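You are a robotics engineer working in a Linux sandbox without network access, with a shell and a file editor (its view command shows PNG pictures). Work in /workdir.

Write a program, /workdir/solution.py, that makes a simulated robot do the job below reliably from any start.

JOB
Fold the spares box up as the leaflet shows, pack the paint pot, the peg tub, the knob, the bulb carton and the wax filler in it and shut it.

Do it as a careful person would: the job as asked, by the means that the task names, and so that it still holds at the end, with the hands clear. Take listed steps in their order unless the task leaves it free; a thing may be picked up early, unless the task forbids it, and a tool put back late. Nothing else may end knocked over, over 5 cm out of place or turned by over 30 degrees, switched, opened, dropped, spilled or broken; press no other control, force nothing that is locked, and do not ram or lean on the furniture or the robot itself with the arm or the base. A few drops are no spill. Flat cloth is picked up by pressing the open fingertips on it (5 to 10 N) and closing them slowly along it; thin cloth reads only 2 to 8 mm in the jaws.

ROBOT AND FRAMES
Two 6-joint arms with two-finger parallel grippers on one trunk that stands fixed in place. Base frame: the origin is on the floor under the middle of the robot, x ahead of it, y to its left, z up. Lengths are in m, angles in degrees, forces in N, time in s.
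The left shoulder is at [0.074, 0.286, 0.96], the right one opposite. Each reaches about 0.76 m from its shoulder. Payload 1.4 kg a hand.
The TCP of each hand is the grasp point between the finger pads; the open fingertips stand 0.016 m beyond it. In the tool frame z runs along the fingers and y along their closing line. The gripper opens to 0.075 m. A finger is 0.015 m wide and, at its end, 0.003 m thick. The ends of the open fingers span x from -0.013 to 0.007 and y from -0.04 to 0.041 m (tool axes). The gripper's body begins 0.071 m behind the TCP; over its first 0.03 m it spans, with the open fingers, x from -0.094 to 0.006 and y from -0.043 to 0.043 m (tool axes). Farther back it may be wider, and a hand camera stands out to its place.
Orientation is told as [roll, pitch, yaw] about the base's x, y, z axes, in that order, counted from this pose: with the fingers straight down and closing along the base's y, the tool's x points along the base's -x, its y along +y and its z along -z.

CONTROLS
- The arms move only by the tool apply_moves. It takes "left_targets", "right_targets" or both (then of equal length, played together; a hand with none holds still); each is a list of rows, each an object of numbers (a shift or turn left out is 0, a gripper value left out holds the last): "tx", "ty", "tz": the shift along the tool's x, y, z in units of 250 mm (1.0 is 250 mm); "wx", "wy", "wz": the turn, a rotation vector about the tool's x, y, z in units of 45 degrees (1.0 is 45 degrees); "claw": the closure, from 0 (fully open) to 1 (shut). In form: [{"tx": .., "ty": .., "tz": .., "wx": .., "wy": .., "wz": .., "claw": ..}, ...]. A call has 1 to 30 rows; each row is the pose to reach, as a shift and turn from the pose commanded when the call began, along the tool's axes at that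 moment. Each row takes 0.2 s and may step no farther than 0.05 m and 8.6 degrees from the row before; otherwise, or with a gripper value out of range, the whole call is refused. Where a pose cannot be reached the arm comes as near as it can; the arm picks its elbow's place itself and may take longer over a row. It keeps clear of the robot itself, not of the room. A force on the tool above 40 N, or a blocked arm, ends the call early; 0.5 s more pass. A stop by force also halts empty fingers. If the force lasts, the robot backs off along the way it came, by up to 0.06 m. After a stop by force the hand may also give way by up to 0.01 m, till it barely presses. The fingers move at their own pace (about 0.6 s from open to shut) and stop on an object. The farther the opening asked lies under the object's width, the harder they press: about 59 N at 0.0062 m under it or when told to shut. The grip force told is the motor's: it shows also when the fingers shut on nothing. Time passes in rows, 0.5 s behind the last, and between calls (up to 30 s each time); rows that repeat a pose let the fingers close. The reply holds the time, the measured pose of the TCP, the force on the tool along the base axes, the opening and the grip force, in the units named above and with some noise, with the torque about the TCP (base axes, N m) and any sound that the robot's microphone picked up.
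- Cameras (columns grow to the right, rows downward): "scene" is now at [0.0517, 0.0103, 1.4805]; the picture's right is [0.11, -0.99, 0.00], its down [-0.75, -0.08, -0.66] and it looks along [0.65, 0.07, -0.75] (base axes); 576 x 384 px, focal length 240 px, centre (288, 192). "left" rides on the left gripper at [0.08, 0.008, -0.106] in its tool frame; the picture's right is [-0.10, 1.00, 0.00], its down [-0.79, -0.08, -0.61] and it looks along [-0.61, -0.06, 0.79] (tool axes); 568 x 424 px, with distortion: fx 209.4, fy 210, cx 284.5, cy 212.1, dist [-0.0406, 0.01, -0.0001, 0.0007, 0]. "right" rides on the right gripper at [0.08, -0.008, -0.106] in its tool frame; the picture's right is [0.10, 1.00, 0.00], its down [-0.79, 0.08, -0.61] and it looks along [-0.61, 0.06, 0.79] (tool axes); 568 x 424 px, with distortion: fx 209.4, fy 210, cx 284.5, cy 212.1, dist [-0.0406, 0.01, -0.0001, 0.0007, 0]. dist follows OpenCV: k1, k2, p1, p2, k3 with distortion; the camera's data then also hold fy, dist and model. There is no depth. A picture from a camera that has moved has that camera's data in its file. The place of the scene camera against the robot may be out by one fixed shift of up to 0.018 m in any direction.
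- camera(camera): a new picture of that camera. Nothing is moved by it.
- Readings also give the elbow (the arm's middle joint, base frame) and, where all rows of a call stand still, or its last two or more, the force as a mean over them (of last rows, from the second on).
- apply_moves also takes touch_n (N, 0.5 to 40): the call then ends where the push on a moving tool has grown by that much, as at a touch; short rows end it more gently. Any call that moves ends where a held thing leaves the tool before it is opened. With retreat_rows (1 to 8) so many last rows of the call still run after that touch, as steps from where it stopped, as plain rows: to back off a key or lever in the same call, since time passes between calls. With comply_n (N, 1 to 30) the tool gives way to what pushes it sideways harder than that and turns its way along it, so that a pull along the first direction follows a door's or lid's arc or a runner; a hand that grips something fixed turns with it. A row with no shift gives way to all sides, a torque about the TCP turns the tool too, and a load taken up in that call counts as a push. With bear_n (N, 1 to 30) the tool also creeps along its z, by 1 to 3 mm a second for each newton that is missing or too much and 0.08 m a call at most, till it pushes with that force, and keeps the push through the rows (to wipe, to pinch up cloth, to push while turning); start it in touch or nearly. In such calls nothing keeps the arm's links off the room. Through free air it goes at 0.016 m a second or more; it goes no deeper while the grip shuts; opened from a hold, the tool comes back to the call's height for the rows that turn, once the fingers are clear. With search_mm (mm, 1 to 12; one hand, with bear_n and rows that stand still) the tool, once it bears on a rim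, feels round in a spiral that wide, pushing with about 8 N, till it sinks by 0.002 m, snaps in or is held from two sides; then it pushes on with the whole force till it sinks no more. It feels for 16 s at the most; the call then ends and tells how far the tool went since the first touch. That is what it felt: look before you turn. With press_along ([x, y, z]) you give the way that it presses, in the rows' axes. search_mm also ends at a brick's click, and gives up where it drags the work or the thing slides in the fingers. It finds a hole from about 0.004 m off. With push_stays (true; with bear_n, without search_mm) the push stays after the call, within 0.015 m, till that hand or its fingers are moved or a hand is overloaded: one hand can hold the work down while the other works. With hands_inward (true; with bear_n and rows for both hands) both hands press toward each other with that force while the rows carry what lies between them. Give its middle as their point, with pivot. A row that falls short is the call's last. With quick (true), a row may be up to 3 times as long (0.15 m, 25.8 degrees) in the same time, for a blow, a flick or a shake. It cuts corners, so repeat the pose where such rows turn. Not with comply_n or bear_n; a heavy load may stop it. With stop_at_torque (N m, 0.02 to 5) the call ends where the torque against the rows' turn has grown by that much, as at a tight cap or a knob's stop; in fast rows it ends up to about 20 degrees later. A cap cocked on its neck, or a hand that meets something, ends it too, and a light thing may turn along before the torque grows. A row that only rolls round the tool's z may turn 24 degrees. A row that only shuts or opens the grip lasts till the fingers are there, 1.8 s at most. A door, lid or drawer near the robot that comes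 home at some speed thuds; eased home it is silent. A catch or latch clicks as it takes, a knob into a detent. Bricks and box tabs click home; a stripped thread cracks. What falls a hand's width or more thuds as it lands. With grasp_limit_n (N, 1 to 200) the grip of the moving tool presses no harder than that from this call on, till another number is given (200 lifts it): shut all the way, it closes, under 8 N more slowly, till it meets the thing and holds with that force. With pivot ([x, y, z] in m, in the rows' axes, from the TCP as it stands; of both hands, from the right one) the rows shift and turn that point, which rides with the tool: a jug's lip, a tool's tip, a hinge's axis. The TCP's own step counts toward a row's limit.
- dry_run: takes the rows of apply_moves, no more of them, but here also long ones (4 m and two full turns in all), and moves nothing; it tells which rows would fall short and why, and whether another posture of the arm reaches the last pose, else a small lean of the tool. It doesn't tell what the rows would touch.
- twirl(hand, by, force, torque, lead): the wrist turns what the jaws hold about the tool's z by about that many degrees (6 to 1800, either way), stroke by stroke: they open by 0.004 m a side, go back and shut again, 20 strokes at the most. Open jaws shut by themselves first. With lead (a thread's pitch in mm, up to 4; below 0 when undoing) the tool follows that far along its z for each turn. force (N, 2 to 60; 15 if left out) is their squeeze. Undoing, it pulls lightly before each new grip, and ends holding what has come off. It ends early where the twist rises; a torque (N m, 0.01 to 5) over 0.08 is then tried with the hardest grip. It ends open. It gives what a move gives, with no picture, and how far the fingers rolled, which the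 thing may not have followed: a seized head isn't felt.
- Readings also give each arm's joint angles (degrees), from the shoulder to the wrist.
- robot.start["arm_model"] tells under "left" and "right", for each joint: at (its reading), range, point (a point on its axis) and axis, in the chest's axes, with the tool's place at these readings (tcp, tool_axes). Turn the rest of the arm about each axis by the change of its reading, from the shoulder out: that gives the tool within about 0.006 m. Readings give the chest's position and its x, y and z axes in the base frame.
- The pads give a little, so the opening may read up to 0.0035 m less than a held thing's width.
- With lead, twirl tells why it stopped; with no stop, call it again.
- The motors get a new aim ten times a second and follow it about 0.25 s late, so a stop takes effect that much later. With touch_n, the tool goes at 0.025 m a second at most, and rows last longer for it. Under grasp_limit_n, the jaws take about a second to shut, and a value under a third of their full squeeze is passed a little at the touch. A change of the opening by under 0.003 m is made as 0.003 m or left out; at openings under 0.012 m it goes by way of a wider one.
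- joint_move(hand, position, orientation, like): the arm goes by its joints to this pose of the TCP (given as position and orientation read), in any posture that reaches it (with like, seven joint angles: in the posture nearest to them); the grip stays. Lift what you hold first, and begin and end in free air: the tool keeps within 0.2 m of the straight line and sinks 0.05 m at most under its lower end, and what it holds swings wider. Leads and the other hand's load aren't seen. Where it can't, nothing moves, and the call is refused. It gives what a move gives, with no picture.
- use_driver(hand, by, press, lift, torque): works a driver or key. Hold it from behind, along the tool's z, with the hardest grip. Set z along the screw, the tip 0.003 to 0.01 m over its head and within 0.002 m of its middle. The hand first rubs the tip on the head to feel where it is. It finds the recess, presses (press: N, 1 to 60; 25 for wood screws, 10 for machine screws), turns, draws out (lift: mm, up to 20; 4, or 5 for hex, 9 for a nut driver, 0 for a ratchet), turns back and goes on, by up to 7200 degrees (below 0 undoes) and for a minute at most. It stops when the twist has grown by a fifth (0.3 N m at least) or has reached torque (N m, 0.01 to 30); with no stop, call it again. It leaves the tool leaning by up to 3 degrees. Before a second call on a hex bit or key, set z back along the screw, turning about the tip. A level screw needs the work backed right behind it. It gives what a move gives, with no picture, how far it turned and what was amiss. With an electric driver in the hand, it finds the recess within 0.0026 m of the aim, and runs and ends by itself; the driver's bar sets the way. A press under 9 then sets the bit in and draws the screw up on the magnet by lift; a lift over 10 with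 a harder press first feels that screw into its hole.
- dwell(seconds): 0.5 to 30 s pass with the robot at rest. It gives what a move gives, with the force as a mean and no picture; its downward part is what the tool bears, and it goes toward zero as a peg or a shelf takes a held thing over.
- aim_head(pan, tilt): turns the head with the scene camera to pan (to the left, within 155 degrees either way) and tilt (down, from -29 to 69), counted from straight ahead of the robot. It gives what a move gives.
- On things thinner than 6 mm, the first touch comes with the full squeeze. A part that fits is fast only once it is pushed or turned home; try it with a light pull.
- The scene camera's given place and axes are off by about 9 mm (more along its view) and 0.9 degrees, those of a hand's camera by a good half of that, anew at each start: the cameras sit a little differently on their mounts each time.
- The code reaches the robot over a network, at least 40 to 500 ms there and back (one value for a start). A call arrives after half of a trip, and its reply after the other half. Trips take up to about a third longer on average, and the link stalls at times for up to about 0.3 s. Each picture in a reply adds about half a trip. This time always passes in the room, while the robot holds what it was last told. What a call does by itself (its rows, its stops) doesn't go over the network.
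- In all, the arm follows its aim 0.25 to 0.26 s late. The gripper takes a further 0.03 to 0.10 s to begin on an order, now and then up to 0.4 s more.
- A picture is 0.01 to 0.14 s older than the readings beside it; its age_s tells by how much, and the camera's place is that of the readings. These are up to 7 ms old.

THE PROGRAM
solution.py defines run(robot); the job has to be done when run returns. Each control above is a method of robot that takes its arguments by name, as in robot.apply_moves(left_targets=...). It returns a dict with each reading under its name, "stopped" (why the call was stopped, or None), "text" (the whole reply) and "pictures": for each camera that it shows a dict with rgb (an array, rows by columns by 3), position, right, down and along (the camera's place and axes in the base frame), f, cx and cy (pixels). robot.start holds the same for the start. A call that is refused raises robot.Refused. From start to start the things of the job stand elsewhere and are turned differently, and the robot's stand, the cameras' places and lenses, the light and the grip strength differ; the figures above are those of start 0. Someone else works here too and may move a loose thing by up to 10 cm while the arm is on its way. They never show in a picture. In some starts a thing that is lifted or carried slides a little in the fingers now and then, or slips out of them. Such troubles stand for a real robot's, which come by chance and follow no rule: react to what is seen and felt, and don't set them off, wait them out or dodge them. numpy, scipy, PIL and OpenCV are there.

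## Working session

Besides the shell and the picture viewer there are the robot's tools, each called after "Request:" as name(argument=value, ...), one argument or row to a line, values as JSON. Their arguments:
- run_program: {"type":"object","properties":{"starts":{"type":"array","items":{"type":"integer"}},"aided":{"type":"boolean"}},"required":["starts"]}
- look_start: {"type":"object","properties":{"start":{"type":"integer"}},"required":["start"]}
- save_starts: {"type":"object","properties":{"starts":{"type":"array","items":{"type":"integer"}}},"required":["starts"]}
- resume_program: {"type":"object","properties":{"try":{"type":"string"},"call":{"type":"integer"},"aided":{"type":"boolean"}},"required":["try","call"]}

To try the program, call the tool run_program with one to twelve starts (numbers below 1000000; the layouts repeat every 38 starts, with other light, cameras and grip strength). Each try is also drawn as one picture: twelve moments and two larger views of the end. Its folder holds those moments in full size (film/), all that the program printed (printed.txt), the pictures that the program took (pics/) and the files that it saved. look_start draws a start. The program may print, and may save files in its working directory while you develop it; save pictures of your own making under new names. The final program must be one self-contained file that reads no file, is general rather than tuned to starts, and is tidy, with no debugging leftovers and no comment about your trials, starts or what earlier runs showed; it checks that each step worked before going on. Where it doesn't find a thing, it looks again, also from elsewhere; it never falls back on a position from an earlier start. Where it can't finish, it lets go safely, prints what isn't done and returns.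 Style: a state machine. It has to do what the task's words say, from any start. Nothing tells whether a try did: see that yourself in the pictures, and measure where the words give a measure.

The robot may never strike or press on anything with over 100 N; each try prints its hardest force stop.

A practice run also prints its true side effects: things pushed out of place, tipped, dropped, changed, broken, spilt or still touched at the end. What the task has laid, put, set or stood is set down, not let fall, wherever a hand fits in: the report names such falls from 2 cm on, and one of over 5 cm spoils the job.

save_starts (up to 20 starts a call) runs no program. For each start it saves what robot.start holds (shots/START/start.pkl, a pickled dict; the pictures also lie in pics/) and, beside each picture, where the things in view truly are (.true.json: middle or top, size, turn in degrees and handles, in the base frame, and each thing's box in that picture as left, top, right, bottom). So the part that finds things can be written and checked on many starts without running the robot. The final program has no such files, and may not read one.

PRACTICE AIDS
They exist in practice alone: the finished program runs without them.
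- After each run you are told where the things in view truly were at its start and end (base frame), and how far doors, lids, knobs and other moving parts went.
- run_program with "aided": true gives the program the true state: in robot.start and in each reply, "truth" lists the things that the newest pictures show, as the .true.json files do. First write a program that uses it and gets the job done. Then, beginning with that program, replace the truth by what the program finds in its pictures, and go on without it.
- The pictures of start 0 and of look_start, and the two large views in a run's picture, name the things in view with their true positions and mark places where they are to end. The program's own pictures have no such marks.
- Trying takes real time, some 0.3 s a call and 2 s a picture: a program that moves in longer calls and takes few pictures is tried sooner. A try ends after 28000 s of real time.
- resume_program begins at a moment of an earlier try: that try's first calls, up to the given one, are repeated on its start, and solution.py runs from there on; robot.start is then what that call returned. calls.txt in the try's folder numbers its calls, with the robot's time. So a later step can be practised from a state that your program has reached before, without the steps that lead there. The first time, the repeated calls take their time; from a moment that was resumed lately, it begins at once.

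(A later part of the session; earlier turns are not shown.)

```bash
cd /workdir && cat src/1_geometry.py src/2_box.py
```

```text
"""Fold the spares box as the leaflet shows, pack the five spares in it and shut it.

Lengths are in metres and angles in degrees; a pose is a 4 x 4 matrix. There are three frames:
  work frame  the robot's base frame, lowered so that z = 0 is the table top
  box frame   the middle of the box's floor, x towards the lid, y towards its left side
  hand frame  the tool's axes, midway between the fingertips
"""
import collections
import itertools
from functools import partial

import cv2
import numpy as np
from numpy.linalg import inv, norm
from scipy.optimize import least_squares, minimize
from scipy.spatial.transform import Rotation

X, Y, Z = np.eye(3)
LEFT, RIGHT = 1, -1
DOWN = np.diag([-1.0, 1.0, -1.0, 1.0])  # a hand with its fingers straight down, closing along y
TABLE_GUESS = 0.74  # a common bench height; calibration measures the rest


class Setback(Exception):
    """A step did not go as it should. The hands let go and the job is looked at afresh."""


# ---------------------------------------------------------------------------------------------
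# Poses
# ---------------------------------------------------------------------------------------------

def shift(x=0.0, y=0.0, z=0.0):
    offset = np.stack(np.broadcast_arrays(x, y, z), -1)
    pose = np.tile(np.eye(4), offset.shape[:-1] + (1, 1))
    pose[..., :3, 3] = offset
    return pose


def turn(axis, degrees, about=(0.0, 0.0, 0.0)):
    angle = np.radians(degrees)[..., None, None]
    skew = np.cross(np.eye(3), axis)
    rotation = np.eye(3) + np.sin(angle) * skew + (1 - np.cos(angle)) * (skew @ skew)
    pose = np.tile(np.eye(4), np.shape(degrees) + (1, 1))
    pose[..., :3, :3] = rotation
    pose[..., :3, 3] = about - rotation @ about
    return pose


def placed(x, y, yaw):
    """A pose flat on the table."""
    return shift(x, y) @ turn(Z, yaw)


def place_of(pose):
    """The x, y and yaw of a pose that is flat on the table."""
    return np.array([pose[0, 3], pose[1, 3], np.degrees(np.arctan2(pose[1, 0], pose[0, 0]))])


def pose_from(vector):
    """A pose from a shift and a rotation vector in radians."""
    pose = shift(*vector[:3])
    pose[:3, :3] = Rotation.from_rotvec(vector[3:]).as_matrix()
    return pose


def vector_from(pose):
    return np.r_[pose[:3, 3], Rotation.from_matrix(pose[:3, :3]).as_rotvec()]


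def carry(pose, points):
    """Points given in a pose's frame, in the frame that the pose is given in."""
    return points @ np.swapaxes(pose[..., :3, :3], -1, -2) + pose[..., None, :3, 3]


def raised(pose, height):
    return shift(z=height) @ pose


def backed(pose, distance):
    """A hand pose drawn back along the fingers."""
    return pose @ shift(z=-distance)


def span(first, last, step=8.0):
    return np.linspace(first, last, int(np.ceil(abs(last - first) / step)) + 1)


def wrap(degrees, period=360.0):
    return (degrees + period / 2) % period - period / 2


def unit(vectors):
    return vectors / (norm(vectors, axis=-1, keepdims=True) + 1e-12)


def cos_sin(degrees):
    return np.cos(np.radians(degrees)), np.sin(np.radians(degrees))


# ---------------------------------------------------------------------------------------------
# The arms
# ---------------------------------------------------------------------------------------------

FULL_GAP = 0.075
TIP_FROM_TCP = shift(z=0.016)
UPPER_ARM, FOREARM, FOREARM_DROP, WRIST = 0.264, 0.245, 0.06, 0.074
TIP_FROM_WRIST = np.array([0.044, 0.0, 0.1823])
WRIST_TO_TOOL = np.array([[0, 0, 1, 0], [0, 1, 0, 0], [-1, 0, 0, 0], [0, 0, 0, 1.0]])
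JOINT_RANGE = np.array([[-148, -88, 2, -88, 2, -118], [173, 118, 175, 88, 178, 118.0]])
BEAM_FRONT, BEAM_TOP, FOOT_TOP = 0.177, 0.875 - TABLE_GUESS, 0.99 - TABLE_GUESS
JOINT_STIFFNESS = np.radians([80, 80, 80, 10, 10, 10])  # N m for each degree
METRES_PER_DEGREE = 0.0025  # weighs the room left in a joint against a clearance

# Balls (x, y, z, radius) in the hand frame: the gripper's body, the wrist and the camera.
HAND_BALLS = np.array([
    [-0.020, -0.022, -0.108, 0.028], [-0.020, 0.022, -0.108, 0.028],
    [-0.068, -0.022, -0.108, 0.028], [-0.068, 0.022, -0.108, 0.028],
    [-0.044, 0.0, -0.150, 0.035], [-0.044, 0.0, -0.195, 0.038],
    [0.040, 0.0, -0.130, 0.012], [0.085, 0.0, -0.128, 0.026]])
# One finger: x, distance outward from its pad, z, radius.
FINGER_BALLS = np.array([
    [-0.001, 0.001, -0.003, 0.004], [-0.005, 0.002, -0.015, 0.007], [0.0, 0.003, -0.032, 0.007],
    [-0.022, 0.004, -0.032, 0.009], [-0.002, 0.008, -0.058, 0.010], [-0.042, 0.008, -0.058, 0.012]])

# The errors of an arm's readings, with the mean and spread expected of each.
ERROR_MEAN = np.r_[[0] * 6, 0, 2, 2, 5, 5, 12, 0, 0, -0.0035, 0, -0.017, 0, [0] * 6]
ERROR_SPREAD = np.r_[[2.3] * 6,  # joint offsets
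                     0.1, 4, 4, 5, 6, 6,  # sag, in degrees for each metre of the hand's lever
                     [0.006] * 3, 0.01, 0.01, 0.001,  # the arm's foot
                     [0.005] * 3, [0.006] * 3]  # the camera's mount


def hand_balls(gap):
    fingers = [FINGER_BALLS * [1, way, 1, 1] + [0, way * gap / 2, 0, 0] for way in (1, -1)]
    return np.vstack(fingers + [HAND_BALLS])


class Arm:
    """Closed-form kinematics of one arm, and what lies between its readings and the truth."""

    def __init__(self, side):
        self.side = side
        self.name = 'left' if side == LEFT else 'right'
        self.foot = np.array([0.06, 0.3 * side, 0.96 - TABLE_GUESS])
        self.axes = np.array([-side * Z, Y, Y, Y, side * Z, -side * Z])
        self.set_errors(ERROR_MEAN, np.eye(4))

    def set_errors(self, errors, stand):
        self.offsets, self.sag = errors[:6], errors[6:12]
        self.stand = stand @ shift(*self.foot) @ pose_from(errors[12:18]) @ shift(*-self.foot)
        self.mount = pose_from(errors[18:])

    def links(self, joints):
        """The frames of the six joints, and that of the hand."""
        seats = (shift(*self.foot), shift(x=0.02), shift(z=UPPER_ARM),
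                 shift(FOREARM, 0, FOREARM_DROP), shift(x=WRIST), WRIST_TO_TOOL)
        angles = np.moveaxis(joints - np.array([0, 0, 90, 0, 90, 0]), -1, 0)
        frames, frame = [], np.eye(4)
        for seat, axis, angle in zip(seats, self.axes, angles):
            frame = frame @ seat @ turn(axis, angle)
            frames.append(frame)
        return frames + [frame @ shift(*TIP_FROM_WRIST)]

    def solve(self, pose):
        """The joint angles for a hand pose, and how far the arm is from full stretch."""
        wrist = pose[..., :3, 3] - pose[..., :3, :3] @ TIP_FROM_WRIST - self.foot
        ahead = unit(wrist * [1, 1, 0])
        across = np.cross(Z, ahead)
        tool_x, fingers = pose[..., :3, 0], pose[..., :3, 2]
        dip = np.arctan2(-fingers[..., 2], (fingers * ahead).sum(-1))
        swing = np.arcsin(np.clip((fingers * across).sum(-1), -1, 1))
        out = (wrist * ahead).sum(-1) - 0.02 - WRIST * np.cos(dip)
        up = wrist[..., 2] + WRIST * np.sin(dip)
        a, b, c = UPPER_ARM, np.hypot(FOREARM, FOREARM_DROP), np.hypot(out, up)
        at_shoulder = np.arccos(np.clip((a * a + c * c - b * b) / (2 * a * c), -1, 1))
        at_elbow = np.arccos(np.clip((a * a + b * b - c * c) / (2 * a * b), -1, 1))
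        shoulder = np.pi / 2 - np.arctan2(up, out) - at_shoulder
        elbow = np.pi / 2 + np.arctan2(FOREARM_DROP, FOREARM) - at_elbow
        unrolled = -ahead * np.sin(dip)[..., None] - Z * np.cos(dip)[..., None]
        roll = np.arctan2((tool_x * np.cross(fingers, unrolled)).sum(-1),
                          (tool_x * unrolled).sum(-1))
        joints = [-self.side * np.arctan2(ahead[..., 1], ahead[..., 0]), shoulder,
                  elbow + np.pi / 2, dip - shoulder - elbow, np.pi / 2 + self.side * swing,
                  -self.side * roll]
        return np.degrees(np.stack(joints, -1)), a + b - c

    def torques(self, joints, force, point=(0.0, 0.0, 0.0)):
        """The torques about the joints of a force at a point of the hand."""
        *frames, hand = self.links(joints)
        point = carry(hand, np.array([point]))[..., 0, :]
        return np.stack([np.cross(frame[..., :3, :3] @ axis, point - frame[..., :3, 3]) @ force
                         for frame, axis in zip(frames, self.axes)], -1)

    def misreading(self, joints):
        """By how much the joints truly stand off these readings."""
        return self.offsets + self.sag * self.torques(joints, -Z, (-0.03, 0.0, -0.126))

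    def true_pose(self, joints):
        return self.stand @ self.links(joints + self.misreading(joints))[-1]

    def joints_for(self, pose):
        """The readings at which the hand truly is at a pose."""
        joints = self.solve(inv(self.stand) @ pose)[0]
        return joints - self.misreading(joints - self.offsets)

    def pushing(self, pose, force):
        """Where to aim the soft arm so that the fingertips stay at a pose and push with a force."""
        joints = self.joints_for(pose)
        return self.true_pose(joints + self.torques(joints, force) / JOINT_STIFFNESS)

    def reach(self, pose):
        """Rough readings for a pose, and the room that is left in the joints and in stretch."""
        joints, stretch = self.solve(inv(self.stand) @ pose)
        joints = joints - self.offsets
        to_stop = np.minimum(joints - JOINT_RANGE[0], JOINT_RANGE[1] - joints).min(-1)
        return joints, np.minimum(to_stop * METRES_PER_DEGREE, 1.5 * stretch)

    def balls(self, joints):
        """The middles and radii of balls that cover the hand and the forearm."""
        frames = self.links(joints)
        hand = np.vstack([[0.0, 0.0, -0.02, 0.02], HAND_BALLS])
        forearm = np.array([[0.0, 0, 0, 0.055], [0.08, 0, 0.055, 0.04], [0.16, 0, 0.06, 0.035],
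                            [FOREARM, 0, FOREARM_DROP, 0.04]])
        middles = [carry(frames[-1], hand[:, :3]), carry(frames[2], forearm[:, :3])]
        return np.concatenate(middles, -2), np.r_[hand[:, 3], forearm[:, 3]]


def trunk_clearance(middles, radii):
    """How far balls are from the beam that carries the arms and from the arms' feet."""
    x, y, z = np.moveaxis(middles, -1, 0)
    beam = np.hypot(np.maximum(x - BEAM_FRONT, 0), np.maximum(z - BEAM_TOP, 0))
    foot = np.hypot(np.maximum(np.hypot(x - 0.06, abs(y) - 0.3) - 0.075, 0),
                    np.maximum(z - FOOT_TOP, 0))
    return (np.minimum(beam, foot) - radii).min(-1)


def ball_clearance(middles, radii, other_middles, other_radii):
    apart = norm(middles[..., :, None, :] - other_middles[..., None, :, :], axis=-1)
    return (apart - radii[:, None] - other_radii).min((-1, -2))


# ---------------------------------------------------------------------------------------------
# The box: flat panels on creases
# ---------------------------------------------------------------------------------------------

CARD = 0.0028
SIDE_Y, EAR_X, WALL_X, LID_X, FLAP_X, WING_Y = 0.1065, 0.0731, 0.0766, 0.1237, 0.267, 0.1018
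WALL_HEIGHT = 0.0472
SIDE_NAME = {LEFT: 'left', RIGHT: 'right'}


def both_halves(half):
    return half + [(x, -y) for x, y in reversed(half)]


def blank_panels():
    """Rows of name, parent, a point on the crease, the crease's axis and the flat outline."""
    rows = [
        ('floor', None, (0, 0), Z, both_halves([(-WALL_X, SIDE_Y), (WALL_X, SIDE_Y)])),
        ('front wall', 'floor', (-WALL_X, 0), Y, both_halves([(-0.1236, 0.107), (-WALL_X, 0.107)])),
        ('wall top', 'front wall', (-0.1236, 0), Y,
         both_halves([(-0.1304, 0.1035), (-0.1236, 0.1035)])),
        ('inner wall', 'wall top', (-0.1304, 0), Y,
         both_halves([(-0.1765, 0.101), (-0.1304, 0.1035)])),
        ('back wall', 'floor', (WALL_X, 0), -Y, both_halves([(WALL_X, 0.107), (LID_X, 0.107)])),
        ('lid', 'back wall', (LID_X, 0), -Y, both_halves([(LID_X, WING_Y), (FLAP_X, WING_Y)])),
        ('lid flap', 'lid', (FLAP_X, 0), -Y, both_halves([(FLAP_X, 0.0965), (0.3056, 0.087)]))]
    for side, name in SIDE_NAME.items():
        for part, parent, (x, y), axis, outline in (
                ('side', 'floor', (0, SIDE_Y), side * X,
                 [(-EAR_X, SIDE_Y), (-EAR_X, 0.1537), (EAR_X, 0.1537), (EAR_X, SIDE_Y)]),
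                ('front ear', f'{name} side', (-EAR_X, 0), Y,
                 [(-0.134, 0.11), (-0.134, 0.142), (-0.1144, 0.1518), (-EAR_X, 0.1518),
                  (-EAR_X, 0.11)]),
                ('back ear', f'{name} side', (EAR_X, 0), -Y,
                 [(EAR_X, 0.11), (EAR_X, 0.1518), (0.1076, 0.1518), (0.126, 0.142), (0.126, 0.11)]),
                ('lid wing', 'lid', (0, WING_Y), side * X,
                 [(0.1283, WING_Y), (0.1326, 0.115), (0.144, 0.126), (0.171, 0.141),
                  (0.244, 0.141), (0.2594, WING_Y)])):
            outline = [(u, side * v) for u, v in outline][::side]
            rows.append((f'{name} {part}', parent, (x, side * y), axis, outline))
    return rows


class Blank:
    """The cut of the blank, with points along the panels' edges for matching to pictures."""

    def __init__(self):
        self.names, parents, points, axes, outlines = zip(*blank_panels())
        self.parents = [None if name is None else self.names.index(name) for name in parents]
        self.pivots = np.array([(x, y, CARD / 2) for x, y in points])
        self.axes = np.array(axes)
        self.carried_by = np.eye(len(self.names), dtype=bool)
        self.borders = np.tile([0.0, 0.0, -1.0], (len(self.names), 6, 1))
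        self.corners, edges = [], []
        for panel, outline in enumerate(outlines):
            if panel:
                self.carried_by[panel] |= self.carried_by[self.parents[panel]]
            corners = np.array([(x, y, CARD / 2) for x, y in outline])
            self.corners.append(corners)
            for k, (start, end) in enumerate(zip(corners, np.roll(corners, -1, 0))):
                outward = np.cross(Z, unit(end - start))
                self.borders[panel, k] = [*outward[:2], -outward @ start]
                count = int(norm(end - start) / 0.006)
                edges += [(panel, start + (end - start) * (i + 0.5) / count, outward)
                          for i in range(count)]
        self.edge_panels, self.edge_points, self.edge_outward = map(np.array, zip(*edges))

    def beyond(self, flat):
        """How far points (panels, points, 3), each in its panel's frame, are outside of it."""
        lines = self.borders
        return (flat[..., :2] @ np.swapaxes(lines[..., :2], 1, 2) + lines[:, None, :, 2]).max(-1)


BLANK = Blank()


class Box:
    """Where the box lies and how far each crease is folded."""

    def __init__(self, pose, angles=None):
        self.pose = pose
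        self.angles = dict.fromkeys(BLANK.names, 0.0) | (angles or {})

    def changed(self, angles=None, pose=None):
        return Box(self.pose if pose is None else pose, self.angles | (angles or {}))

    def frames(self):
        """For each panel, the pose that takes it from the flat blank to where it is."""
        frames = [self.pose]
        for panel, name in list(enumerate(BLANK.names))[1:]:
            fold = turn(BLANK.axes[panel], self.angles[name], BLANK.pivots[panel])
            frames.append(frames[BLANK.parents[panel]] @ fold)
        return np.array(frames)

    def frame(self, name):
        return self.frames()[BLANK.names.index(name)]

    def edges(self):
        """Points on the panels' edges, the way out of the panel there, and its normal."""
        frames = self.frames()[BLANK.edge_panels]
        points = carry(frames, BLANK.edge_points[:, None])[:, 0]
        outward = np.einsum('nij,nj->ni', frames[:, :3, :3], BLANK.edge_outward)
        return points, outward, frames[:, :3, 2]

    def clearance(self, middles, radii):
        """How far balls (..., balls, 3) are from the card."""
        flat = carry(inv(self.frames()), middles.reshape(-1, 3))
        apart = np.hypot(np.maximum(BLANK.beyond(flat), 0), flat[..., 2] - CARD / 2).min(0)
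        return (apart.reshape(middles.shape[:-1]) - radii - CARD / 2).min(-1)

    def first_hit(self, eye, points):
        """The panel that each ray from the eye through a point meets first (-1: none), and
        how far along the way to that point."""
        to_flat = inv(self.frames())
        origin = carry(to_flat, eye[None])
        rays = carry(to_flat, points) - origin
        along = (CARD / 2 - origin[..., 2]) / (rays[..., 2] + 1e-12)
        inside = BLANK.beyond(origin + rays * along[..., None]) < CARD / 2
        along = np.where(inside & (along > 0), along, np.inf)
        nearest = along.min(0)
        return np.where(np.isfinite(nearest), along.argmin(0), -1), nearest
```

```bash
cd /workdir && cat src/3_vision.py src/3b_spares.py
```

```text
# ---------------------------------------------------------------------------------------------
# Seeing the box
# ---------------------------------------------------------------------------------------------

CARD_WARMTH = 0.1  # log(green / blue) of card above that of the table, in light or shade
EDGE_WIDTH = 3  # pixels on each side of an edge that are compared


def sample(image, pixels):
    pixels = pixels.astype(np.float32).reshape(len(pixels), -1, 2)
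    return cv2.remap(image, pixels, None, cv2.INTER_LINEAR, borderMode=cv2.BORDER_REPLICATE)


class Picture:
    """One picture, with its camera's pose in the work frame."""

    def __init__(self, data, pose, joints=None):
        self.pose, self.joints = pose, joints
        self.focal = np.array([data['f'], data.get('fy', data['f'])])
        self.centre = np.array([data['cx'], data['cy']])
        self.distortion = data.get('dist', [0.0] * 5)
        self.rgb = cv2.GaussianBlur(data['rgb'].astype(np.float32), (0, 0), 0.7)
        red, green, blue = np.moveaxis(np.log(self.rgb + 4), -1, 0)
        self.warmth, self.redness, self.light = green - blue, red - green, (red + green + blue) / 3
        self.colours = self.cardness = self.hidden = None

    def project(self, points, pose=None):
        local = carry(inv(self.pose if pose is None else pose), points)
        x, y = np.moveaxis(local[..., :2] / np.maximum(local[..., 2:], 1e-3), -1, 0)
        k1, k2, p1, p2, k3 = self.distortion
        r = np.minimum(x * x + y * y, 4)
        scale = 1 + r * (k1 + r * (k2 + r * k3))
        bent = np.stack([x * scale + 2 * p1 * x * y + p2 * (r + 2 * x * x),
                         y * scale + p1 * (r + 2 * y * y) + 2 * p2 * x * y], -1)
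        return self.centre + self.focal * bent

    def shows(self, pixels, border=4):
        return ((pixels > border) & (pixels < np.array(self.light.shape[::-1]) - border)).all(-1)

    def card_colours(self, blank):
        """The warmth, brightness and redness of the card, taken from the flat blank."""
        middle = np.array(list(itertools.product(span(-0.12, 0.26, 0.01), span(-0.08, 0.08, 0.01), [0])))
        pixels = self.project(carry(blank.pose, middle))
        pixels = pixels[self.shows(pixels)]
        values = np.array([sample(image, pixels) for image in (self.warmth, self.light, self.redness)])
        return np.median(values[:, values[1] > np.percentile(values[1], 80) - 0.3], 1)

    def set_colours(self, colours):
        """Tell card from table, and mask what is neither (mostly the robot)."""
        self.colours = colours
        cardness = (self.warmth - colours[0]) / CARD_WARMTH + 1
        shade = colours[1] - cv2.blur(self.light, (3, 3))
        other = (cardness < -0.75) | (shade > 1.3) | (shade > 0.85) & (cardness < 0.4)
        self.cardness = np.clip(cardness, 0, 1).astype(np.float32)
        self.hidden = cv2.dilate(other.astype(np.float32), np.ones((5, 5)))
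        return self

    def expected_edges(self, box, pose):
        """The edges of the box that should show: card against table, or lit against shaded."""
        points, outward, normals = box.edges()
        eye = pose[:3, 3]
        distance = norm(points - eye, axis=1)
        sight = (points - eye) / distance[:, None]
        across = unit(np.cross(sight, np.cross(outward, normals)))
        across *= np.sign((across * outward).sum(1) + 1e-9)[:, None]
        corners = points + normals * np.sign((across * normals).sum(1))[:, None] * CARD / 2
        step = (CARD + 1.5 * distance / self.focal[0])[:, None]
        behind = box.first_hit(eye, corners + across * step)[0]
        visible = (1 - box.first_hit(eye, points)[1]) * distance < 0.006
        faces = box.frames()[behind, :3, 2]
        lit = (-np.sign((normals * sight).sum(1)) * normals[:, 2]
               + np.sign((faces * sight).sum(1)) * faces[:, 2])
        over_beam = points + (eye - points) * np.clip(BEAM_TOP / eye[2], 0, 1)
        visible &= np.minimum(points[:, 0], over_beam[:, 0]) > BEAM_FRONT + 0.025
        outline = behind < 0
        points = np.where(outline[:, None], corners, points)
        keep = (visible & (outline | (abs(lit) > 0.35)) & self.shows(self.project(points, pose))
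                & (sight @ pose[:3, 2] > 0.3))
        return (points[keep], np.cross(outward, normals)[keep], across[keep],
                np.where(outline, 0, np.sign(lit))[keep], BLANK.edge_panels[keep])

    def match(self, box, pose, reach):
        """Look for the expected edges within so many metres of where they should be."""
        points, tangents, across, shading, panels = self.expected_edges(box, pose)
        if not len(points):
            return None
        pixels = self.project(points, pose)
        slopes = np.stack([self.project(points + 1e-4 * axis, pose) - pixels
                           for axis in (X, Y, Z)], -1) / 1e-4
        normals = unit(np.einsum('nij,nj->ni', slopes, tangents))[:, ::-1] * [1, -1]
        normals *= np.sign(np.einsum('ni,nij,nj->n', normals, slopes, across))[:, None]
        slopes = np.einsum('ni,nij->nj', normals, slopes)
        window = np.clip(reach * norm(slopes, axis=1), 1.5, 30)
        half = int(window.max()) + 2
        steps = np.arange(-half - EDGE_WIDTH, half + EDGE_WIDTH + 1)
        lines = pixels[:, None] + normals[:, None] * steps[:, None]
        values = np.where(shading[:, None] == 0, sample(self.cardness, lines),
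                          shading[:, None] * sample(self.light, lines) / 0.3).astype(np.float32)
        kernel = np.r_[[1.0] * EDGE_WIDTH, 0, [-1.0] * EDGE_WIDTH][None] / EDGE_WIDTH
        inner = slice(EDGE_WIDTH, -EDGE_WIDTH)
        hidden = cv2.filter2D(sample(self.hidden, lines), -1, abs(kernel))[:, inner] > 0.01
        response = cv2.filter2D(values, -1, kernel)[:, inner]
        before, peak, after = response[:, :-2], response[:, 1:-1], response[:, 2:]
        found = np.where((peak >= before) & (peak >= after) & ~hidden[:, 1:-1],
                         np.clip(peak, 0, 1), 0)
        offsets = (np.arange(1 - half, half)
                   + 0.5 * (before - after) / np.minimum(before - 2 * peak + after, -1e-6))
        worth = found * np.exp(-0.5 * (np.clip(offsets, -99, 99) / window[:, None]) ** 2)
        best = np.arange(len(points)), worth.argmax(1)
        return dict(points=points, panels=panels, slopes=slopes, window=window,
                    offsets=offsets[best], found=(found[best] > 0.45) & (worth[best] > 0.05),
                    worth=worth[best], open=~hidden[:, half], outline=shading == 0)


def edge_jacobians(box, eye, match):
    """How the matched edges move in the picture with the box's place, the creases and the camera."""
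    points, slopes = match['points'], match['slopes']
    frames = box.frames()
    axes = np.einsum('pij,pj->pi', frames[:, :3, :3], BLANK.axes)
    pivots = carry(frames, BLANK.pivots[:, None])[:, 0]
    turns = (np.cross(axes, points[:, None] - pivots) * slopes[:, None]).sum(-1)
    of_box = np.c_[slopes[:, :2], np.radians(turns) * BLANK.carried_by[match['panels']]]
    return of_box, -np.c_[slopes, np.cross(points - eye, slopes)]


def nudged(pose, vector):
    """A camera's pose after a small shift and a small turn about its own place."""
    return shift(*pose[:3, 3]) @ pose_from(vector) @ shift(*-pose[:3, 3]) @ pose


def fit_box(box, pictures, box_slack, camera_slacks, reaches):
    """Fit the box's place and creases, and each camera's pose, to the edges in the pictures.

    The slacks say how far each may be off: x, y, yaw and the creases; each camera's shift and turn.
    Returns the box, the cameras' poses and the information that the edges gave on all of these.
    """
    size = len(box_slack)
    prior = np.diag(np.r_[box_slack, np.repeat(camera_slacks, 3)] ** -2.0)
    change, information = np.zeros(len(prior)), np.zeros_like(prior)

    def state():
        angles = {name: box.angles[name] + by for name, by in zip(BLANK.names[1:], change[3:])}
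        poses = [nudged(picture.pose, by) for picture, by in zip(pictures, change[size:].reshape(-1, 6))]
        return Box(placed(*place_of(box.pose) + change[:3]), angles), poses

    for reach in reaches:
        now, poses = state()
        rows, offsets, spreads = [np.zeros((0, len(prior)))], [[]], [[]]
        for k, (picture, pose) in enumerate(zip(pictures, poses)):
            match = picture.match(now, pose, reach)
            if match is None:
                continue
            row = np.zeros((len(match['points']), len(prior)))
            row[:, :size], row[:, size + 6 * k:size + 6 * k + 6] = edge_jacobians(now, pose[:3, 3], match)
            found = match['found']
            rows.append(row[found])
            offsets.append(match['offsets'][found])
            spreads.append(np.maximum(match['window'] / 4, np.where(match['outline'], 0.7, 1.0))[found])
        rows, offsets, spreads = map(np.concatenate, (rows, offsets, spreads))
        step = np.zeros(len(prior))
        for _ in range(6):
            weights = 0.5 / (spreads ** 2 + (offsets - rows @ step) ** 2)
            information = rows.T @ (rows * weights[:, None])
            step = np.linalg.solve(information + prior, rows.T @ (weights * offsets) - prior @ change)
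        change += step
    return *state(), information


def agreement(box, pictures, poses, reach=0.002):
    """For each panel, how many of its edge points are borne out, and how many should be."""
    tally = np.zeros((2, len(BLANK.names)))
    for picture, pose in zip(pictures, poses):
        match = picture.match(box, pose, reach)
        if match is not None:
            seen = match['open']
            tally += [np.bincount(match['panels'][seen], counts[seen], len(BLANK.names))
                      for counts in (np.minimum(match['worth'] / 0.7, 1), np.ones(len(seen)))]
    return tally


# ---------------------------------------------------------------------------------------------
# The table and what stands on it
# ---------------------------------------------------------------------------------------------

CELL = 0.005
MAP_CORNER = np.array([0.0, -0.7])
MAP_POINTS = np.stack(np.meshgrid(np.arange(0, 1.0, CELL), np.arange(-0.7, 0.8, CELL), [0.0],
                                  indexing='ij'), -1)[:, :, 0]
WORK_AREA = (abs(MAP_POINTS[..., 0] - 0.45) < 0.25) & (abs(MAP_POINTS[..., 1]) < 0.42)
BOARD_HEIGHT = 0.012


def from_above(picture, image, height=0.0):
    """An image of this picture as a map of the plane at that height."""
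    return sample(image, picture.project(MAP_POINTS + height * Z))


def distance_to(mask):
    return cv2.distanceTransform((~mask).astype(np.uint8), cv2.DIST_L2, 5) * CELL


def opened(mask, size):
    disc = cv2.getStructuringElement(cv2.MORPH_ELLIPSE, (size, size))
    return cv2.morphologyEx(mask.astype(np.uint8), cv2.MORPH_OPEN, disc) > 0


def largest_part(mask):
    count, labels, stats, _ = cv2.connectedComponentsWithStats(mask.astype(np.uint8))
    return labels == 1 + stats[1:, 4].argmax() if count > 1 else mask


def hull_of(mask):
    filled = np.zeros(mask.shape, np.uint8)
    if mask.any():
        cv2.fillConvexPoly(filled, cv2.convexHull(cv2.findNonZero(mask.astype(np.uint8))), 1)
    return filled > 0


def search_box(picture, box, ignore):
    """Where on the table the outline of the box, folded as it is, suits the scene picture best."""
    card = from_above(picture, picture.cardness) * ~ignore
    eye, middle, size = picture.pose[:3, 3], box.pose[:2, 3], 80
    found = []
    for yaw in range(-180, 180, 4):
        shape = np.zeros((2 * size + 1, 2 * size + 1), np.uint8)
        for frame, corners in zip(box.changed(pose=placed(*middle, yaw)).frames(), BLANK.corners):
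            corners = carry(frame, corners)
            on_table = eye[:2] + (corners - eye)[:, :2] * eye[2] / (eye[2] - corners[:, 2:])
            cv2.fillPoly(shape, [np.int32((on_table - middle)[:, ::-1] / CELL + size + 0.5)], 1)
        shape = shape.astype(np.float32)
        scores = cv2.filter2D(card, -1, 1.1 * shape - cv2.GaussianBlur(shape, (0, 0), 3))
        best = np.where(WORK_AREA, scores, -np.inf).argmax()
        found.append((scores.flat[best], *MAP_POINTS.reshape(-1, 3)[best, :2], yaw))
    return box.changed(pose=placed(*max(found)[1:]))


def search_blank(picture):
    """The flat blank in a first scene picture, whose colours are set on the way."""
    warmth, redness, light = (from_above(picture, image)
                              for image in (picture.warmth, picture.redness, picture.light))
    bright = WORK_AREA & (light > np.percentile(light[WORK_AREA], 75) - 0.2)
    card = bright & (warmth > np.percentile(warmth[bright], 70))
    picture.set_colours([np.median(image[card]) for image in (warmth, light, redness)])
    board = (redness > picture.colours[2] + 0.04) | (light < picture.colours[1] - 0.3)
    blank = search_box(picture, Box(placed(0.4, 0.0, 0.0)), board)
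    picture.set_colours(picture.card_colours(blank))
    return blank


class Room:
    """Maps of the table top, the board and the things that stand tall on the table."""

    def __init__(self, picture, blank):
        cardness = (from_above(picture, picture.warmth) - picture.colours[0]) / CARD_WARMTH + 1
        light = from_above(picture, picture.light) - picture.colours[1]
        card = distance_to(blank.clearance(MAP_POINTS[:, :, None], np.zeros(1)) < 0.002) < 0.012
        in_view = picture.shows(picture.project(MAP_POINTS)) & (MAP_POINTS[..., 0] > 0.22)
        wood = (abs(cardness) < 0.55) & (light > -0.55)
        free = largest_part(opened((wood | card) & in_view, 5))
        top = hull_of(opened(free & wood, 5))
        white = (cardness < -0.6) & (light > -0.15) & (distance_to(top) < 0.15)
        count, labels = cv2.connectedComponents(opened(top & ~free, 5).astype(np.uint8))
        brown = np.bincount(labels.ravel(), ((cardness > 0.3) * 1.0 - white).ravel(), count)
        self.board = hull_of(labels == 1 + brown[1:].argmax()) if count > 1 else labels > 0
        tall = opened((top & ~free | white) & in_view & (distance_to(self.board) > 0.03), 7)
        first_row = in_view.any(1).argmax()
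        top[:first_row] = top[first_row + 1]
        self.to_board, self.to_tall = distance_to(self.board), distance_to(tall)
        self.on_table = distance_to(~top) - distance_to(top)
        self.spares = np.zeros((0, 3))

    @staticmethod
    def read(chart, points):
        cells = np.int32((points[..., :2] - MAP_CORNER) / CELL + 0.5)
        return chart[np.clip(cells[..., 0], 0, chart.shape[0] - 1),
                     np.clip(cells[..., 1], 0, chart.shape[1] - 1)]

    def clearance(self, middles, radii):
        """How far balls (..., balls, 3) are from the board, the spares and what stands tall."""
        board = np.maximum(self.read(self.to_board, middles), middles[..., 2] - BOARD_HEIGHT)
        apart = (np.minimum(board, self.read(self.to_tall, middles)) - radii).min(-1)
        if len(self.spares):
            to_spares = ball_clearance(middles, radii, self.spares, np.full(len(self.spares), 0.032))
            apart = np.minimum(apart, to_spares)
        return apart


# ---------------------------------------------------------------------------------------------
# Seeing the spares
# ---------------------------------------------------------------------------------------------

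def lathed(*rings):
    """Points on rings (radius, height) about the z axis."""
    return np.array([(radius * cos, radius * sin, height) for radius, height in rings
                     for cos, sin in map(cos_sin, range(0, 360, 20))])


def cuboid(length, width, height):
    return np.array(list(itertools.product((-1, 1), repeat=3))) * [length, width, height] / 2


# For each spare: points on its hull, the grip that it stands, and the borders of its colour.
# A border (a, b, c) asks for a * redness + b * warmth > c, both counted from the card's.
SPARES = {
    'paint pot': (lathed((0.018, -0.018), (0.018, 0.018)), 25, [(0, -1, 0.38), (-1, 0, 0.2)]),
    'peg tub': (lathed((0.021, -0.0135), (0.021, 0.0135)), 20,
                [(1, 1, 0.15), (1, -0.2, 0.03), (-0.6, 1, -0.08)]),
    'knob': (lathed((0.008, -0.014), (0.015, 0.003), (0.015, 0.008), (0.008, 0.014)), 25,
             [(-1.3, 1, 0.06), (1, 0.4, -0.22)]),
    'bulb carton': (cuboid(0.052, 0.034, 0.032), 10, [(-1, -0.2, 0.25), (0.3, 1, -0.36)]),
    'wax filler': (cuboid(0.068, 0.022, 0.02), 12, [(1, -1, 0.27), (1, 0, 0.0)])}
WOOD_COLOURS = [(0.07, -0.02), (-0.04, -0.11), (0.01, -0.07), (0.0, 0.0)]  # redness, warmth


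def spare_evidence(picture, name):
    """For each pixel: 1 where it has the spare's colour, down to -1 where it shows wood or card."""
    red, warm = picture.redness - picture.colours[2], picture.warmth - picture.colours[0]
    inside = np.min([(a * red + b * warm - c) / np.hypot(a, b) for a, b, c in SPARES[name][2]], 0)
    to_wood = np.min([np.hypot(red - r, warm - w) for r, w in WOOD_COLOURS], 0)
    own = np.clip(0.5 + inside / 0.04, 0, 1)
    lit = np.clip((picture.light - picture.colours[1] + 1.6) / 0.4, 0, 1)
    other = np.clip(to_wood / 0.05 - 1.6, -1, 0) * (picture.light < picture.colours[1] + 0.12)
    return (own * (0.3 + 0.7 * lit) + (1 - own) * (other * lit - 0.1)).astype(np.float32)


def silhouette_sum(picture, row_sums, points):
    """The sum of an image over the outline of a convex body, from the sums along its rows."""
    pixels = picture.project(points).astype(np.float32)
    corners = cv2.convexHull(pixels)[:, 0]
    sides = np.roll(corners, -1, 0) - corners
    along = corners[:, None] + sides[:, None] * (np.arange(8)[:, None] + 0.5) / 8 - [0.5, 0]
    return sample(row_sums, along).mean(1) @ sides[:, 1]


def fit_spare(name, pictures, near, within, floor):
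    """A spare's pose, sought near a place, and the share of its outline that has its colour."""
    hull = SPARES[name][0]
    height = floor - hull[:, 2].min()
    evidence = [spare_evidence(picture, name) for picture in pictures]
    chart = sum(from_above(picture, np.maximum(image, 0), height + 0.006)
                * picture.shows(picture.project(MAP_POINTS))
                for picture, image in zip(pictures, evidence))
    chart = cv2.GaussianBlur(chart, (0, 0), 2) * (norm(MAP_POINTS[..., :2] - near[:2], axis=-1) < within)
    x, y, _ = MAP_POINTS.reshape(-1, 3)[chart.argmax()]
    sums = [np.cumsum(image, 1) for image in evidence]
    counts = np.cumsum(np.ones((2, 2000), np.float32), 1)
    areas = [silhouette_sum(picture, counts, hull + [x, y, height]) for picture in pictures]
    weights = np.sqrt(np.abs(areas))

    def misfit(place):
        points = carry(raised(placed(*place), height), hull)
        shares = [silhouette_sum(picture, row_sums, points) / area
                  for picture, row_sums, area in zip(pictures, sums, areas)]
        return -np.average(shares, weights=weights)

    start = min(([x, y, yaw] for yaw in range(0, 180, 15)), key=misfit)
    simplex = start + np.vstack([np.zeros(3), np.diag([0.005, 0.005, 10])])
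    best = minimize(misfit, start, method='Nelder-Mead',
                    options=dict(initial_simplex=simplex, xatol=0.3, fatol=2e-4))
    return raised(placed(*best.x), height), -best.fun
```

```bash
cd /workdir && cat src/4_rig.py src/5_plan.py
```

```text
# ---------------------------------------------------------------------------------------------
# The robot: moves and pictures in the work frame
# ---------------------------------------------------------------------------------------------

ROW_TURN = 7.5
HEAD = dict(pan=0, tilt=62)
OPEN_TIPS = np.array([[0.005, -0.0395, -0.001], [0.005, 0.0395, -0.001]])


def told_pose(data):
    """The pose that a picture's own data give for its camera."""
    pose = shift(*np.subtract(data['position'], TABLE_GUESS * Z))
    axes = np.array([data['right'], data['down'], data['along']]).T
    pose[:3, :3] = Rotation.from_matrix(axes).as_matrix()
    return pose


def between(start, end, fraction):
    change = vector_from(inv(start) @ end)
    return start @ pose_from(change * fraction)


def rows_needed(start, end, step):
    change = vector_from(inv(start) @ end)
    return max(1, int(np.ceil(max(norm(change[:3]) / step, np.degrees(norm(change[3:])) / ROW_TURN))))


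class Rig:
    """Moves the hands to where they should truly be, and takes pictures with true poses."""

    def __init__(self, robot):
        self.robot = robot
        self.reading = robot.start
        self.arms = {side: Arm(side) for side in (LEFT, RIGHT)}
        self.commanded = {side: self.read_pose(side) for side in self.arms}
        self.camera_seats = {side: inv(self.read_pose(side)) @ told_pose(robot.start['pictures'][arm.name])
                             for side, arm in self.arms.items()}
        self.scene_error = np.eye(4)
        self.colours = {}
        self.sounds = ''

    def read_pose(self, side):
        name = self.arms[side].name
        attitude = np.eye(4)
        attitude[:3, :3] = Rotation.from_euler('xyz', self.reading[f'{name}_orientation'], True).as_matrix()
        place = np.subtract(self.reading[f'{name}_position'], TABLE_GUESS * Z)
        return shift(*place) @ attitude @ DOWN @ TIP_FROM_TCP

    def joints(self, side):
        return self.arms[side].solve(self.read_pose(side))[0]

    def pose(self, side):
        return self.arms[side].true_pose(self.joints(side))

    def aim(self, side):
        """Where the hand has been told to be; it lies beyond whatever the hand presses on."""
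        arm = self.arms[side]
        return arm.true_pose(arm.solve(self.commanded[side])[0])

    def gap(self, side):
        return self.reading[f'{self.arms[side].name}_finger_gap']

    def resync(self, side, share=1.0):
        """Take the measured pose for the commanded one, where that is no longer known."""
        self.commanded[side] = between(self.commanded[side], self.read_pose(side), share)

    def send(self, side, poses, gap=None, **options):
        """Play poses, given as readings, as rows. Returns why they were stopped, if they were."""
        for first in range(0, len(poses), 30):
            origin = inv(self.commanded[side] @ inv(TIP_FROM_TCP))
            rows = []
            for pose in poses[first:first + 30]:
                change = vector_from(origin @ pose @ inv(TIP_FROM_TCP)) / np.repeat([0.25, np.pi / 4], 3)
                rows.append(dict(zip(('tx', 'ty', 'tz', 'wx', 'wy', 'wz'), change.tolist())))
                if gap is not None:
                    rows[-1]['claw'] = float(np.clip(1 - gap / FULL_GAP, 0, 1))
            try:
                self.reading = self.robot.apply_moves(**{f'{self.arms[side].name}_targets': rows}, **options)
            except self.robot.Refused as refusal:
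                raise Setback(f'a move was refused: {refusal}') from None
            self.commanded[side] = poses[first:first + 30][-1]
            self.sounds += self.reading['text'].partition('heard:')[2].partition('\n')[0]
            stopped = self.reading['stopped'] or ('out of reach' in self.reading['text'] and 'out of reach')
            if stopped:
                self.resync(side)
                return stopped
        return None

    def move(self, side, poses, gap=None, step=0.02, **options):
        """Move the fingertips through these poses along straight lines."""
        arm, dense, last = self.arms[side], [], self.aim(side)
        for pose in poses:
            count = rows_needed(last, pose, step)
            dense += [between(last, pose, (k + 1) / count) for k in range(count)]
            last = pose
        dense = np.array(dense)
        if arm.reach(dense)[1].min() < -0.004:
            raise Setback(f'the {arm.name} hand cannot reach')
        stopped = self.send(side, arm.links(arm.joints_for(dense))[-1], gap, **options)
        if stopped and not ('held thing' in stopped and gap is not None):
            raise Setback(f'the {arm.name} hand was stopped: {stopped}')
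        if stopped:  # the robot takes card that yields between moving jaws for a lost load
            self.move(side, poses[-1:], gap, step, **options)

    def swing(self, side, route, gap=None):
        """Move through a list of joint angles, evenly in the joints."""
        arm, dense = self.arms[side], []
        for start, end in zip([arm.solve(self.commanded[side])[0]] + route[:-1], route):
            fine = arm.links(np.linspace(start, end, 11))[-1]
            changes = np.array([vector_from(change) for change in inv(fine[:-1]) @ fine[1:]])
            count = 10 * max(norm(changes[:, :3], axis=1).max() / 0.04,
                             np.degrees(norm(changes[:, 3:], axis=1).max()) / ROW_TURN)
            dense += list(np.linspace(start, end, int(count) + 2)[1:])
        stopped = self.send(side, arm.links(np.array(dense + dense[-1:]))[-1], gap)
        if stopped:
            raise Setback(f'the {arm.name} arm was stopped: {stopped}')
        self.resync(side, 0.3)

    def jaws(self, side, gap, force=200):
        self.send(side, [self.commanded[side]], gap, grasp_limit_n=force)
        return self.gap(side)

    def wait(self, seconds):
        self.reading = self.robot.dwell(seconds=seconds)

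    def camera_pose(self, side, joints):
        arm = self.arms[side]
        return arm.true_pose(joints) @ self.camera_seats[side] @ arm.mount

    def picture(self, side=None):
        """A picture from a hand's camera, or from the scene camera."""
        name = self.arms[side].name if side else 'scene'
        data = self.robot.camera(camera=name)['pictures'][name]
        if side:
            joints = self.arms[side].solve(told_pose(data) @ inv(self.camera_seats[side]))[0]
            picture = Picture(data, self.camera_pose(side, joints), joints)
        else:
            picture = Picture(data, told_pose(data) @ self.scene_error)
        return picture.set_colours(self.colours[side]) if side in self.colours else picture


# ---------------------------------------------------------------------------------------------
# Calibration: the flat blank serves as the target
# ---------------------------------------------------------------------------------------------

FIXED_CREASES = [1e-3] * (len(BLANK.names) - 1)


def sight_blank(picture, blank):
    """The camera's pose as the flat blank shows it, and a weight matrix for it; or None."""
    told = picture.pose
    for x, y in itertools.product((0, 0.035, -0.035), repeat=2):
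        picture.pose = shift(x, y) @ told
        picture.set_colours(picture.card_colours(blank))
        _, poses, information = fit_box(blank, [picture], np.r_[1e-6, 1e-6, 1e-4, FIXED_CREASES],
                                        [(0.03, 0.08)], (0.04, 0.04, 0.03, 0.02, 0.01, 0.005, 0.003, 0.003))
        found, expected = agreement(blank, [picture], poses).sum(1)
        if found > max(70, 0.8 * expected):
            spread = inv(information[-6:, -6:]) + np.diag(np.repeat([0.0006, 0.002], 3) ** 2)
            return poses[0], np.linalg.cholesky(inv(spread)).T
    picture.pose = told
    return None


def fingertip_pixels(pictures):
    """Where a hand's open fingertips show: they alone stay dark in all of its pictures."""
    brightness = np.percentile([picture.rgb.mean(2) for picture in pictures], 80, axis=0)
    column, row = np.int32(pictures[0].centre) - [0, 62]
    tips = []
    for left in (column - 95, column):
        patch = cv2.resize(brightness[row:row + 100, left:left + 95].astype(np.float32), None,
                           fx=4, fy=4, interpolation=cv2.INTER_CUBIC)
        dark = patch < (np.percentile(patch[-120:], 10) + np.median(patch[:200])) / 2
        rows, columns = np.nonzero(largest_part(dark))
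        end = rows < rows.min() + 10
        tips.append([left + (columns[end].mean() + 0.5) / 4 - 0.5, row + rows.min() / 4 - 0.5])
    return np.array(tips)


def calibrate(rig, sightings, fingertips):
    """Set the arms' errors from sightings (side, picture, pose, weights) and fingertip pixels."""
    def misfit(x):
        stand = pose_from(np.r_[x[:3] * 0.02, 0, 0, x[3] * 0.02])
        misfits = [x]
        for (side, arm), errors in zip(rig.arms.items(), x[4:].reshape(2, -1)):
            arm.set_errors(ERROR_MEAN + ERROR_SPREAD * errors, stand)
            own = [sighting[1:] for sighting in sightings if sighting[0] == side]
            if not own:
                continue
            pictures, seen, weights = zip(*own)
            seen, told = np.array(seen), rig.camera_pose(side, np.array([p.joints for p in pictures]))
            turns = Rotation.from_matrix(seen[:, :3, :3] @ inv(told[:, :3, :3])).as_rotvec()
            misfits.append(np.einsum('nij,nj->ni', weights, np.c_[(seen - told)[:, :3, 3], turns]).ravel())
            if side in fingertips:
                pixels = pictures[0].project(OPEN_TIPS, rig.camera_seats[side] @ arm.mount)
                misfits.append((pixels - fingertips[side]).ravel() / 0.7)
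        return np.concatenate(misfits)

    best = least_squares(misfit, np.zeros(4 + 2 * len(ERROR_MEAN)), loss='soft_l1', f_scale=3,
                         ftol=1e-4).x
    return misfit(best)[len(best):]


# ---------------------------------------------------------------------------------------------
# Planning: where the box has to lie for a step, and how the arms get to their poses
# ---------------------------------------------------------------------------------------------

AMPLE, ENOUGH, SCANT = 0.028, 0.012, 0.002  # room to spare
PLACES = np.array(list(itertools.product(np.arange(0.27, 0.53, 0.0125), np.arange(-0.16, 0.27, 0.015),
                                         np.arange(-42, 103, 6.0))))


def leaning(side, lean=0.0, pitch=0.0, yaw=0.0):
    """A hand that leans out to one side, its fingers pitched forward, turned about their line."""
    return turn(X, -side * lean) @ turn(Y, -pitch) @ turn(Z, yaw) @ DOWN


def parked_pose(side):
    """Out of the scene camera's view of the table."""
    return shift(0.275, 0.455 * side, 0.315) @ turn(Z, 35 * side) @ leaning(side, pitch=35)


def watching_pose(side):
    """Out of the way, with the hand's camera on the place where the box is worked on."""
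    return shift(0.36, 0.03 + 0.27 * side, 0.27) @ turn(Z, -60 * side) @ leaning(side, pitch=25)


def distance_between(places, place):
    change = places - place
    return np.hypot(change[..., 0], change[..., 1]) + 0.003 * abs(change[..., 2])


class Rehearsal:
    """Takes the place of a Performer to note the poses that a step needs, in the box frame."""

    def __init__(self, box):
        self.box = box.changed(pose=np.eye(4))
        self.shapes = [self.box]
        self.hands = {}
        self.moments = []

    def angle(self, name):
        return self.box.angles[name]

    def expect(self, angles):
        self.box = self.box.changed(angles)

    def move(self, side, poses, gap=None, step=None):
        self.moments += [(side, pose, self.hands.get(-side)) for pose in (poses[:-1:3] + poses[-1:])]
        self.hands[side] = poses[-1]

    def reach(self, side, pose, gap):
        self.move(side, [pose])

    def leave(self, side):
        self.hands.pop(side, None)

    def tip(self, side):
        return self.hands[side][:3, 3]

    def table_offset(self, side, pose):
        return 0.0

    def jaws(self, side, gap, force=None):
        return gap

    def heard(self, sound):
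        return True

    def press(self, side, pose, force):
        self.move(side, [pose])

    def _pass(self, *arguments, **options):
        """What happens without a change of pose needs no rehearsal."""

    look = wait = grip = _pass


class Planner:
    def __init__(self, rig, room):
        self.arms, self.camera_seats, self.room = rig.arms, rig.camera_seats, room

    def box_room(self, box, poses):
        """How much room the box has, folded as it is, at each of these poses."""
        points = carry(poses, box.changed(pose=np.eye(4)).edges()[0][::4])
        floor = carry(poses, BLANK.corners[0])
        on_table = np.minimum(Room.read(self.room.on_table, points).min(-1) + 0.075,
                              Room.read(self.room.on_table, floor).min(-1) + 0.015)
        return np.minimum(on_table, self.room.clearance(points, np.zeros(points.shape[-2])))

    def arm_room(self, side, poses, other_poses):
        """How much room an arm has at each of these poses, beside the other arm at its own."""
        joints, room = self.arms[side].reach(poses)
        balls = self.arms[side].balls(joints)
        other_balls = self.arms[-side].balls(self.arms[-side].reach(other_poses)[0])
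        hand = hand_balls(0.05)
        return np.min([room, trunk_clearance(*balls) - 0.004, ball_clearance(*balls, *other_balls),
                       self.room.clearance(carry(poses, hand[:, :3]), hand[:, 3])], 0)

    def step_room(self, moments, poses, room, least):
        """The least room during a step, for the box at each pose; exact only above `least`."""
        room = np.minimum(room, AMPLE)
        for thorough in (False, True):
            for side, hand, other in moments:
                alive = np.flatnonzero(room > least)
                if not len(alive):
                    return room
                if thorough:
                    beside = watching_pose(-side) if other is None else poses[alive] @ other
                    found = self.arm_room(side, poses[alive] @ hand, beside)
                else:
                    found = self.arms[side].reach(poses[alive] @ hand)[1]
                room[alive] = np.minimum(room[alive], found)
        return room

    def choose(self, step, styles, box, places):
        """The best of these places and styles for a step: its room, the place and the style."""
        poses = placed(*places.T)
        free = self.box_room(box, poses)
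        effort = 0.012 * distance_between(places, place_of(box.pose))
        best = (-0.02, -0.02, places[0], None)
        for ranks in sorted(itertools.product(*(range(len(ways)) for ways in styles.values())), key=sum):
            style = {name: ways[rank] for (name, ways), rank in zip(styles.items(), ranks)}
            rehearsal = Rehearsal(box)
            step(rehearsal, **style)
            cost = effort + 0.0012 * sum(ranks)
            room = self.step_room(rehearsal.moments, poses, free, best[0] + cost)
            k = (room - cost).argmax()
            if room[k] - cost[k] > best[0]:
                best = (room[k] - cost[k], room[k], places[k], style)
        return best[1:]

    def calibration_views(self, side, blank, count=8):
        """Hand poses, as unlike as may be, from which the hand's camera sees most of the blank."""
        arm = self.arms[side]
        x, y, z, lean, pitch, yaw = np.random.default_rng(0).uniform(
            [0.25, -0.15, 0.09, -50, -10, -100], [0.52, 0.28, 0.22, 50, 45, 100], (6000, 6)).T
        poses = np.concatenate([[raised(watching_pose(side), 0.0), shift(0.36, 0.15 * side, 0.28) @ leaning(side, pitch=25)],
                                shift(x, y, z) @ leaning(side, lean, pitch, yaw)])
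        marks = carry(blank.pose, np.array(list(itertools.product((-0.17, -0.07, 0.07, 0.26), (-0.12, 0.12), [0]))))
        right, down, along = np.moveaxis(carry(inv(poses @ self.camera_seats[side]), marks), -1, 0)
        seen = ((abs(right) < 1.25 * along) & (abs(down) < 0.95 * along)).sum(-1)
        good = ((seen >= 7) & (self.arm_room(side, poses, parked_pose(-side)) > 0.035)
                & (carry(poses, HAND_BALLS[:, :3])[..., 2].min(-1) > 0.11))
        good[:2] = True
        poses = poses[good]
        joints, chosen = arm.reach(poses)[0], [1, 0]
        apart = norm((joints[:, None] - joints) * [1.5, 1.5, 1.5, 1, 1, 0.7], axis=-1)
        while len(chosen) < count:
            chosen.append(apart[chosen].min(0).argmax())
        tour = [chosen.pop(0)]
        while chosen:
            tour.append(chosen.pop(apart[tour[-1], chosen].argmin()))
        return poses[tour]

    @staticmethod
    def places_for(box):
        """The places that the box can be slid to: it takes a standing wall to turn it."""
        if wall_holds(box):
            return PLACES
        return PLACES[PLACES[:, 2] == 0] + [0, 0, place_of(box.pose)[2]]

    def slide_path(self, box, goal):
        """Places that lead the box to the goal without touching anything on the table."""
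        start, vias = place_of(box.pose), self.places_for(box)
        needed = min(ENOUGH, self.box_room(box, placed(*np.array([start, goal]).T)).min()) - 0.004
        vias = vias[self.box_room(box, placed(*vias.T)) > needed]
        vias = vias[np.argsort(distance_between(vias, start) + distance_between(vias, goal))]
        for via in [(start + goal) / 2, *vias[::1 + len(vias) // 1500]]:
            path = np.vstack([np.linspace(start, via, 9)[:-1], np.linspace(via, goal, 9)])
            if self.box_room(box, placed(*path.T)).min() > needed:
                return path
        raise Setback('there is no free way to slide the box')

    def slide_hold(self, box, path):
        """The hand and its hold that lead the box farthest along a path, and that part of the path."""
        holds = wall_holds(box) or [(shift(x, y, CARD) @ leaning(LEFT, 0, pitch), None) for x, y, pitch in
                                    itertools.product((0.02, 0.07), (0.0, -0.05, 0.05), (10, 25))]
        local, hand, options = box.changed(pose=np.eye(4)), hand_balls(0.04)[-len(HAND_BALLS):], []
        for side, (rank, (hold, reads)) in itertools.product((LEFT, RIGHT), enumerate(holds)):
            if local.clearance(carry(hold, hand[:, :3]), hand[:, 3]) > 0.012:
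                poses = placed(*path.T) @ hold
                room = self.arm_room(side, np.stack([poses, backed(poses, 0.06)]), watching_pose(-side))
                room = np.minimum.accumulate(room.min(0))
                count = int((room > SCANT).sum())
                options.append((count, min(room[count - 1], AMPLE) - 1e-4 * rank, side, hold, reads))
        count, _, side, hold, reads = max(options, key=lambda option: option[:2])
        if count < 3:
            raise Setback('no hand can slide the box')
        return side, hold, reads, path[:count]

    def route(self, side, start, goal, other_joints, box, load=np.zeros((0, 4))):
        """Joint angles that lead an arm from start to goal, clear of everything."""
        arm = self.arms[side]
        other = self.arms[-side].balls(other_joints)
        hand = np.vstack([hand_balls(FULL_GAP), load])

        def room(joints):
            balls = arm.balls(joints)
            middles = carry(arm.true_pose(joints), hand[:, :3])
            return np.min([trunk_clearance(*balls), ball_clearance(*balls, *other),
                           self.room.clearance(middles, hand[:, 3]), box.clearance(middles, hand[:, 3]),
                           (middles[..., 2] - hand[:, 3]).min(-1)], 0)

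        def via(pose):
            return np.clip(arm.reach(pose)[0], JOINT_RANGE[0] + 4, JOINT_RANGE[1] - 4)

        ends = [[[]] + [[via(shift(x, 0, z) @ arm.true_pose(end))]
                        for x, z in ((0, 0.05), (0, 0.11), (0.04, 0.17))] for end in (start, goal)]
        middles = [[], [via(raised(watching_pose(side), 0.04))]]
        routes = [first + middle + last + [goal]
                  for first, middle, last in itertools.product(ends[0], middles, ends[1])]
        routes.sort(key=lambda route: abs(np.diff([start] + route, axis=0))[:, :5].sum())
        at_ends, rated = room(np.array([start, goal])), []
        for route in routes:
            joints = np.vstack([np.linspace(a, b, 14) for a, b in zip([start] + route, route)])
            places = arm.links(joints)[-1][:, :3, 3]
            from_ends = norm(places - places[[0, -1], None], axis=-1)
            wanted = np.minimum((at_ends[:, None] - 0.003 + 0.1 * from_ends).min(0), 0.025)
            rated.append((room(joints) - wanted).min())
            if rated[-1] >= 0:
                break
        return routes[int(np.argmax(rated))]
```

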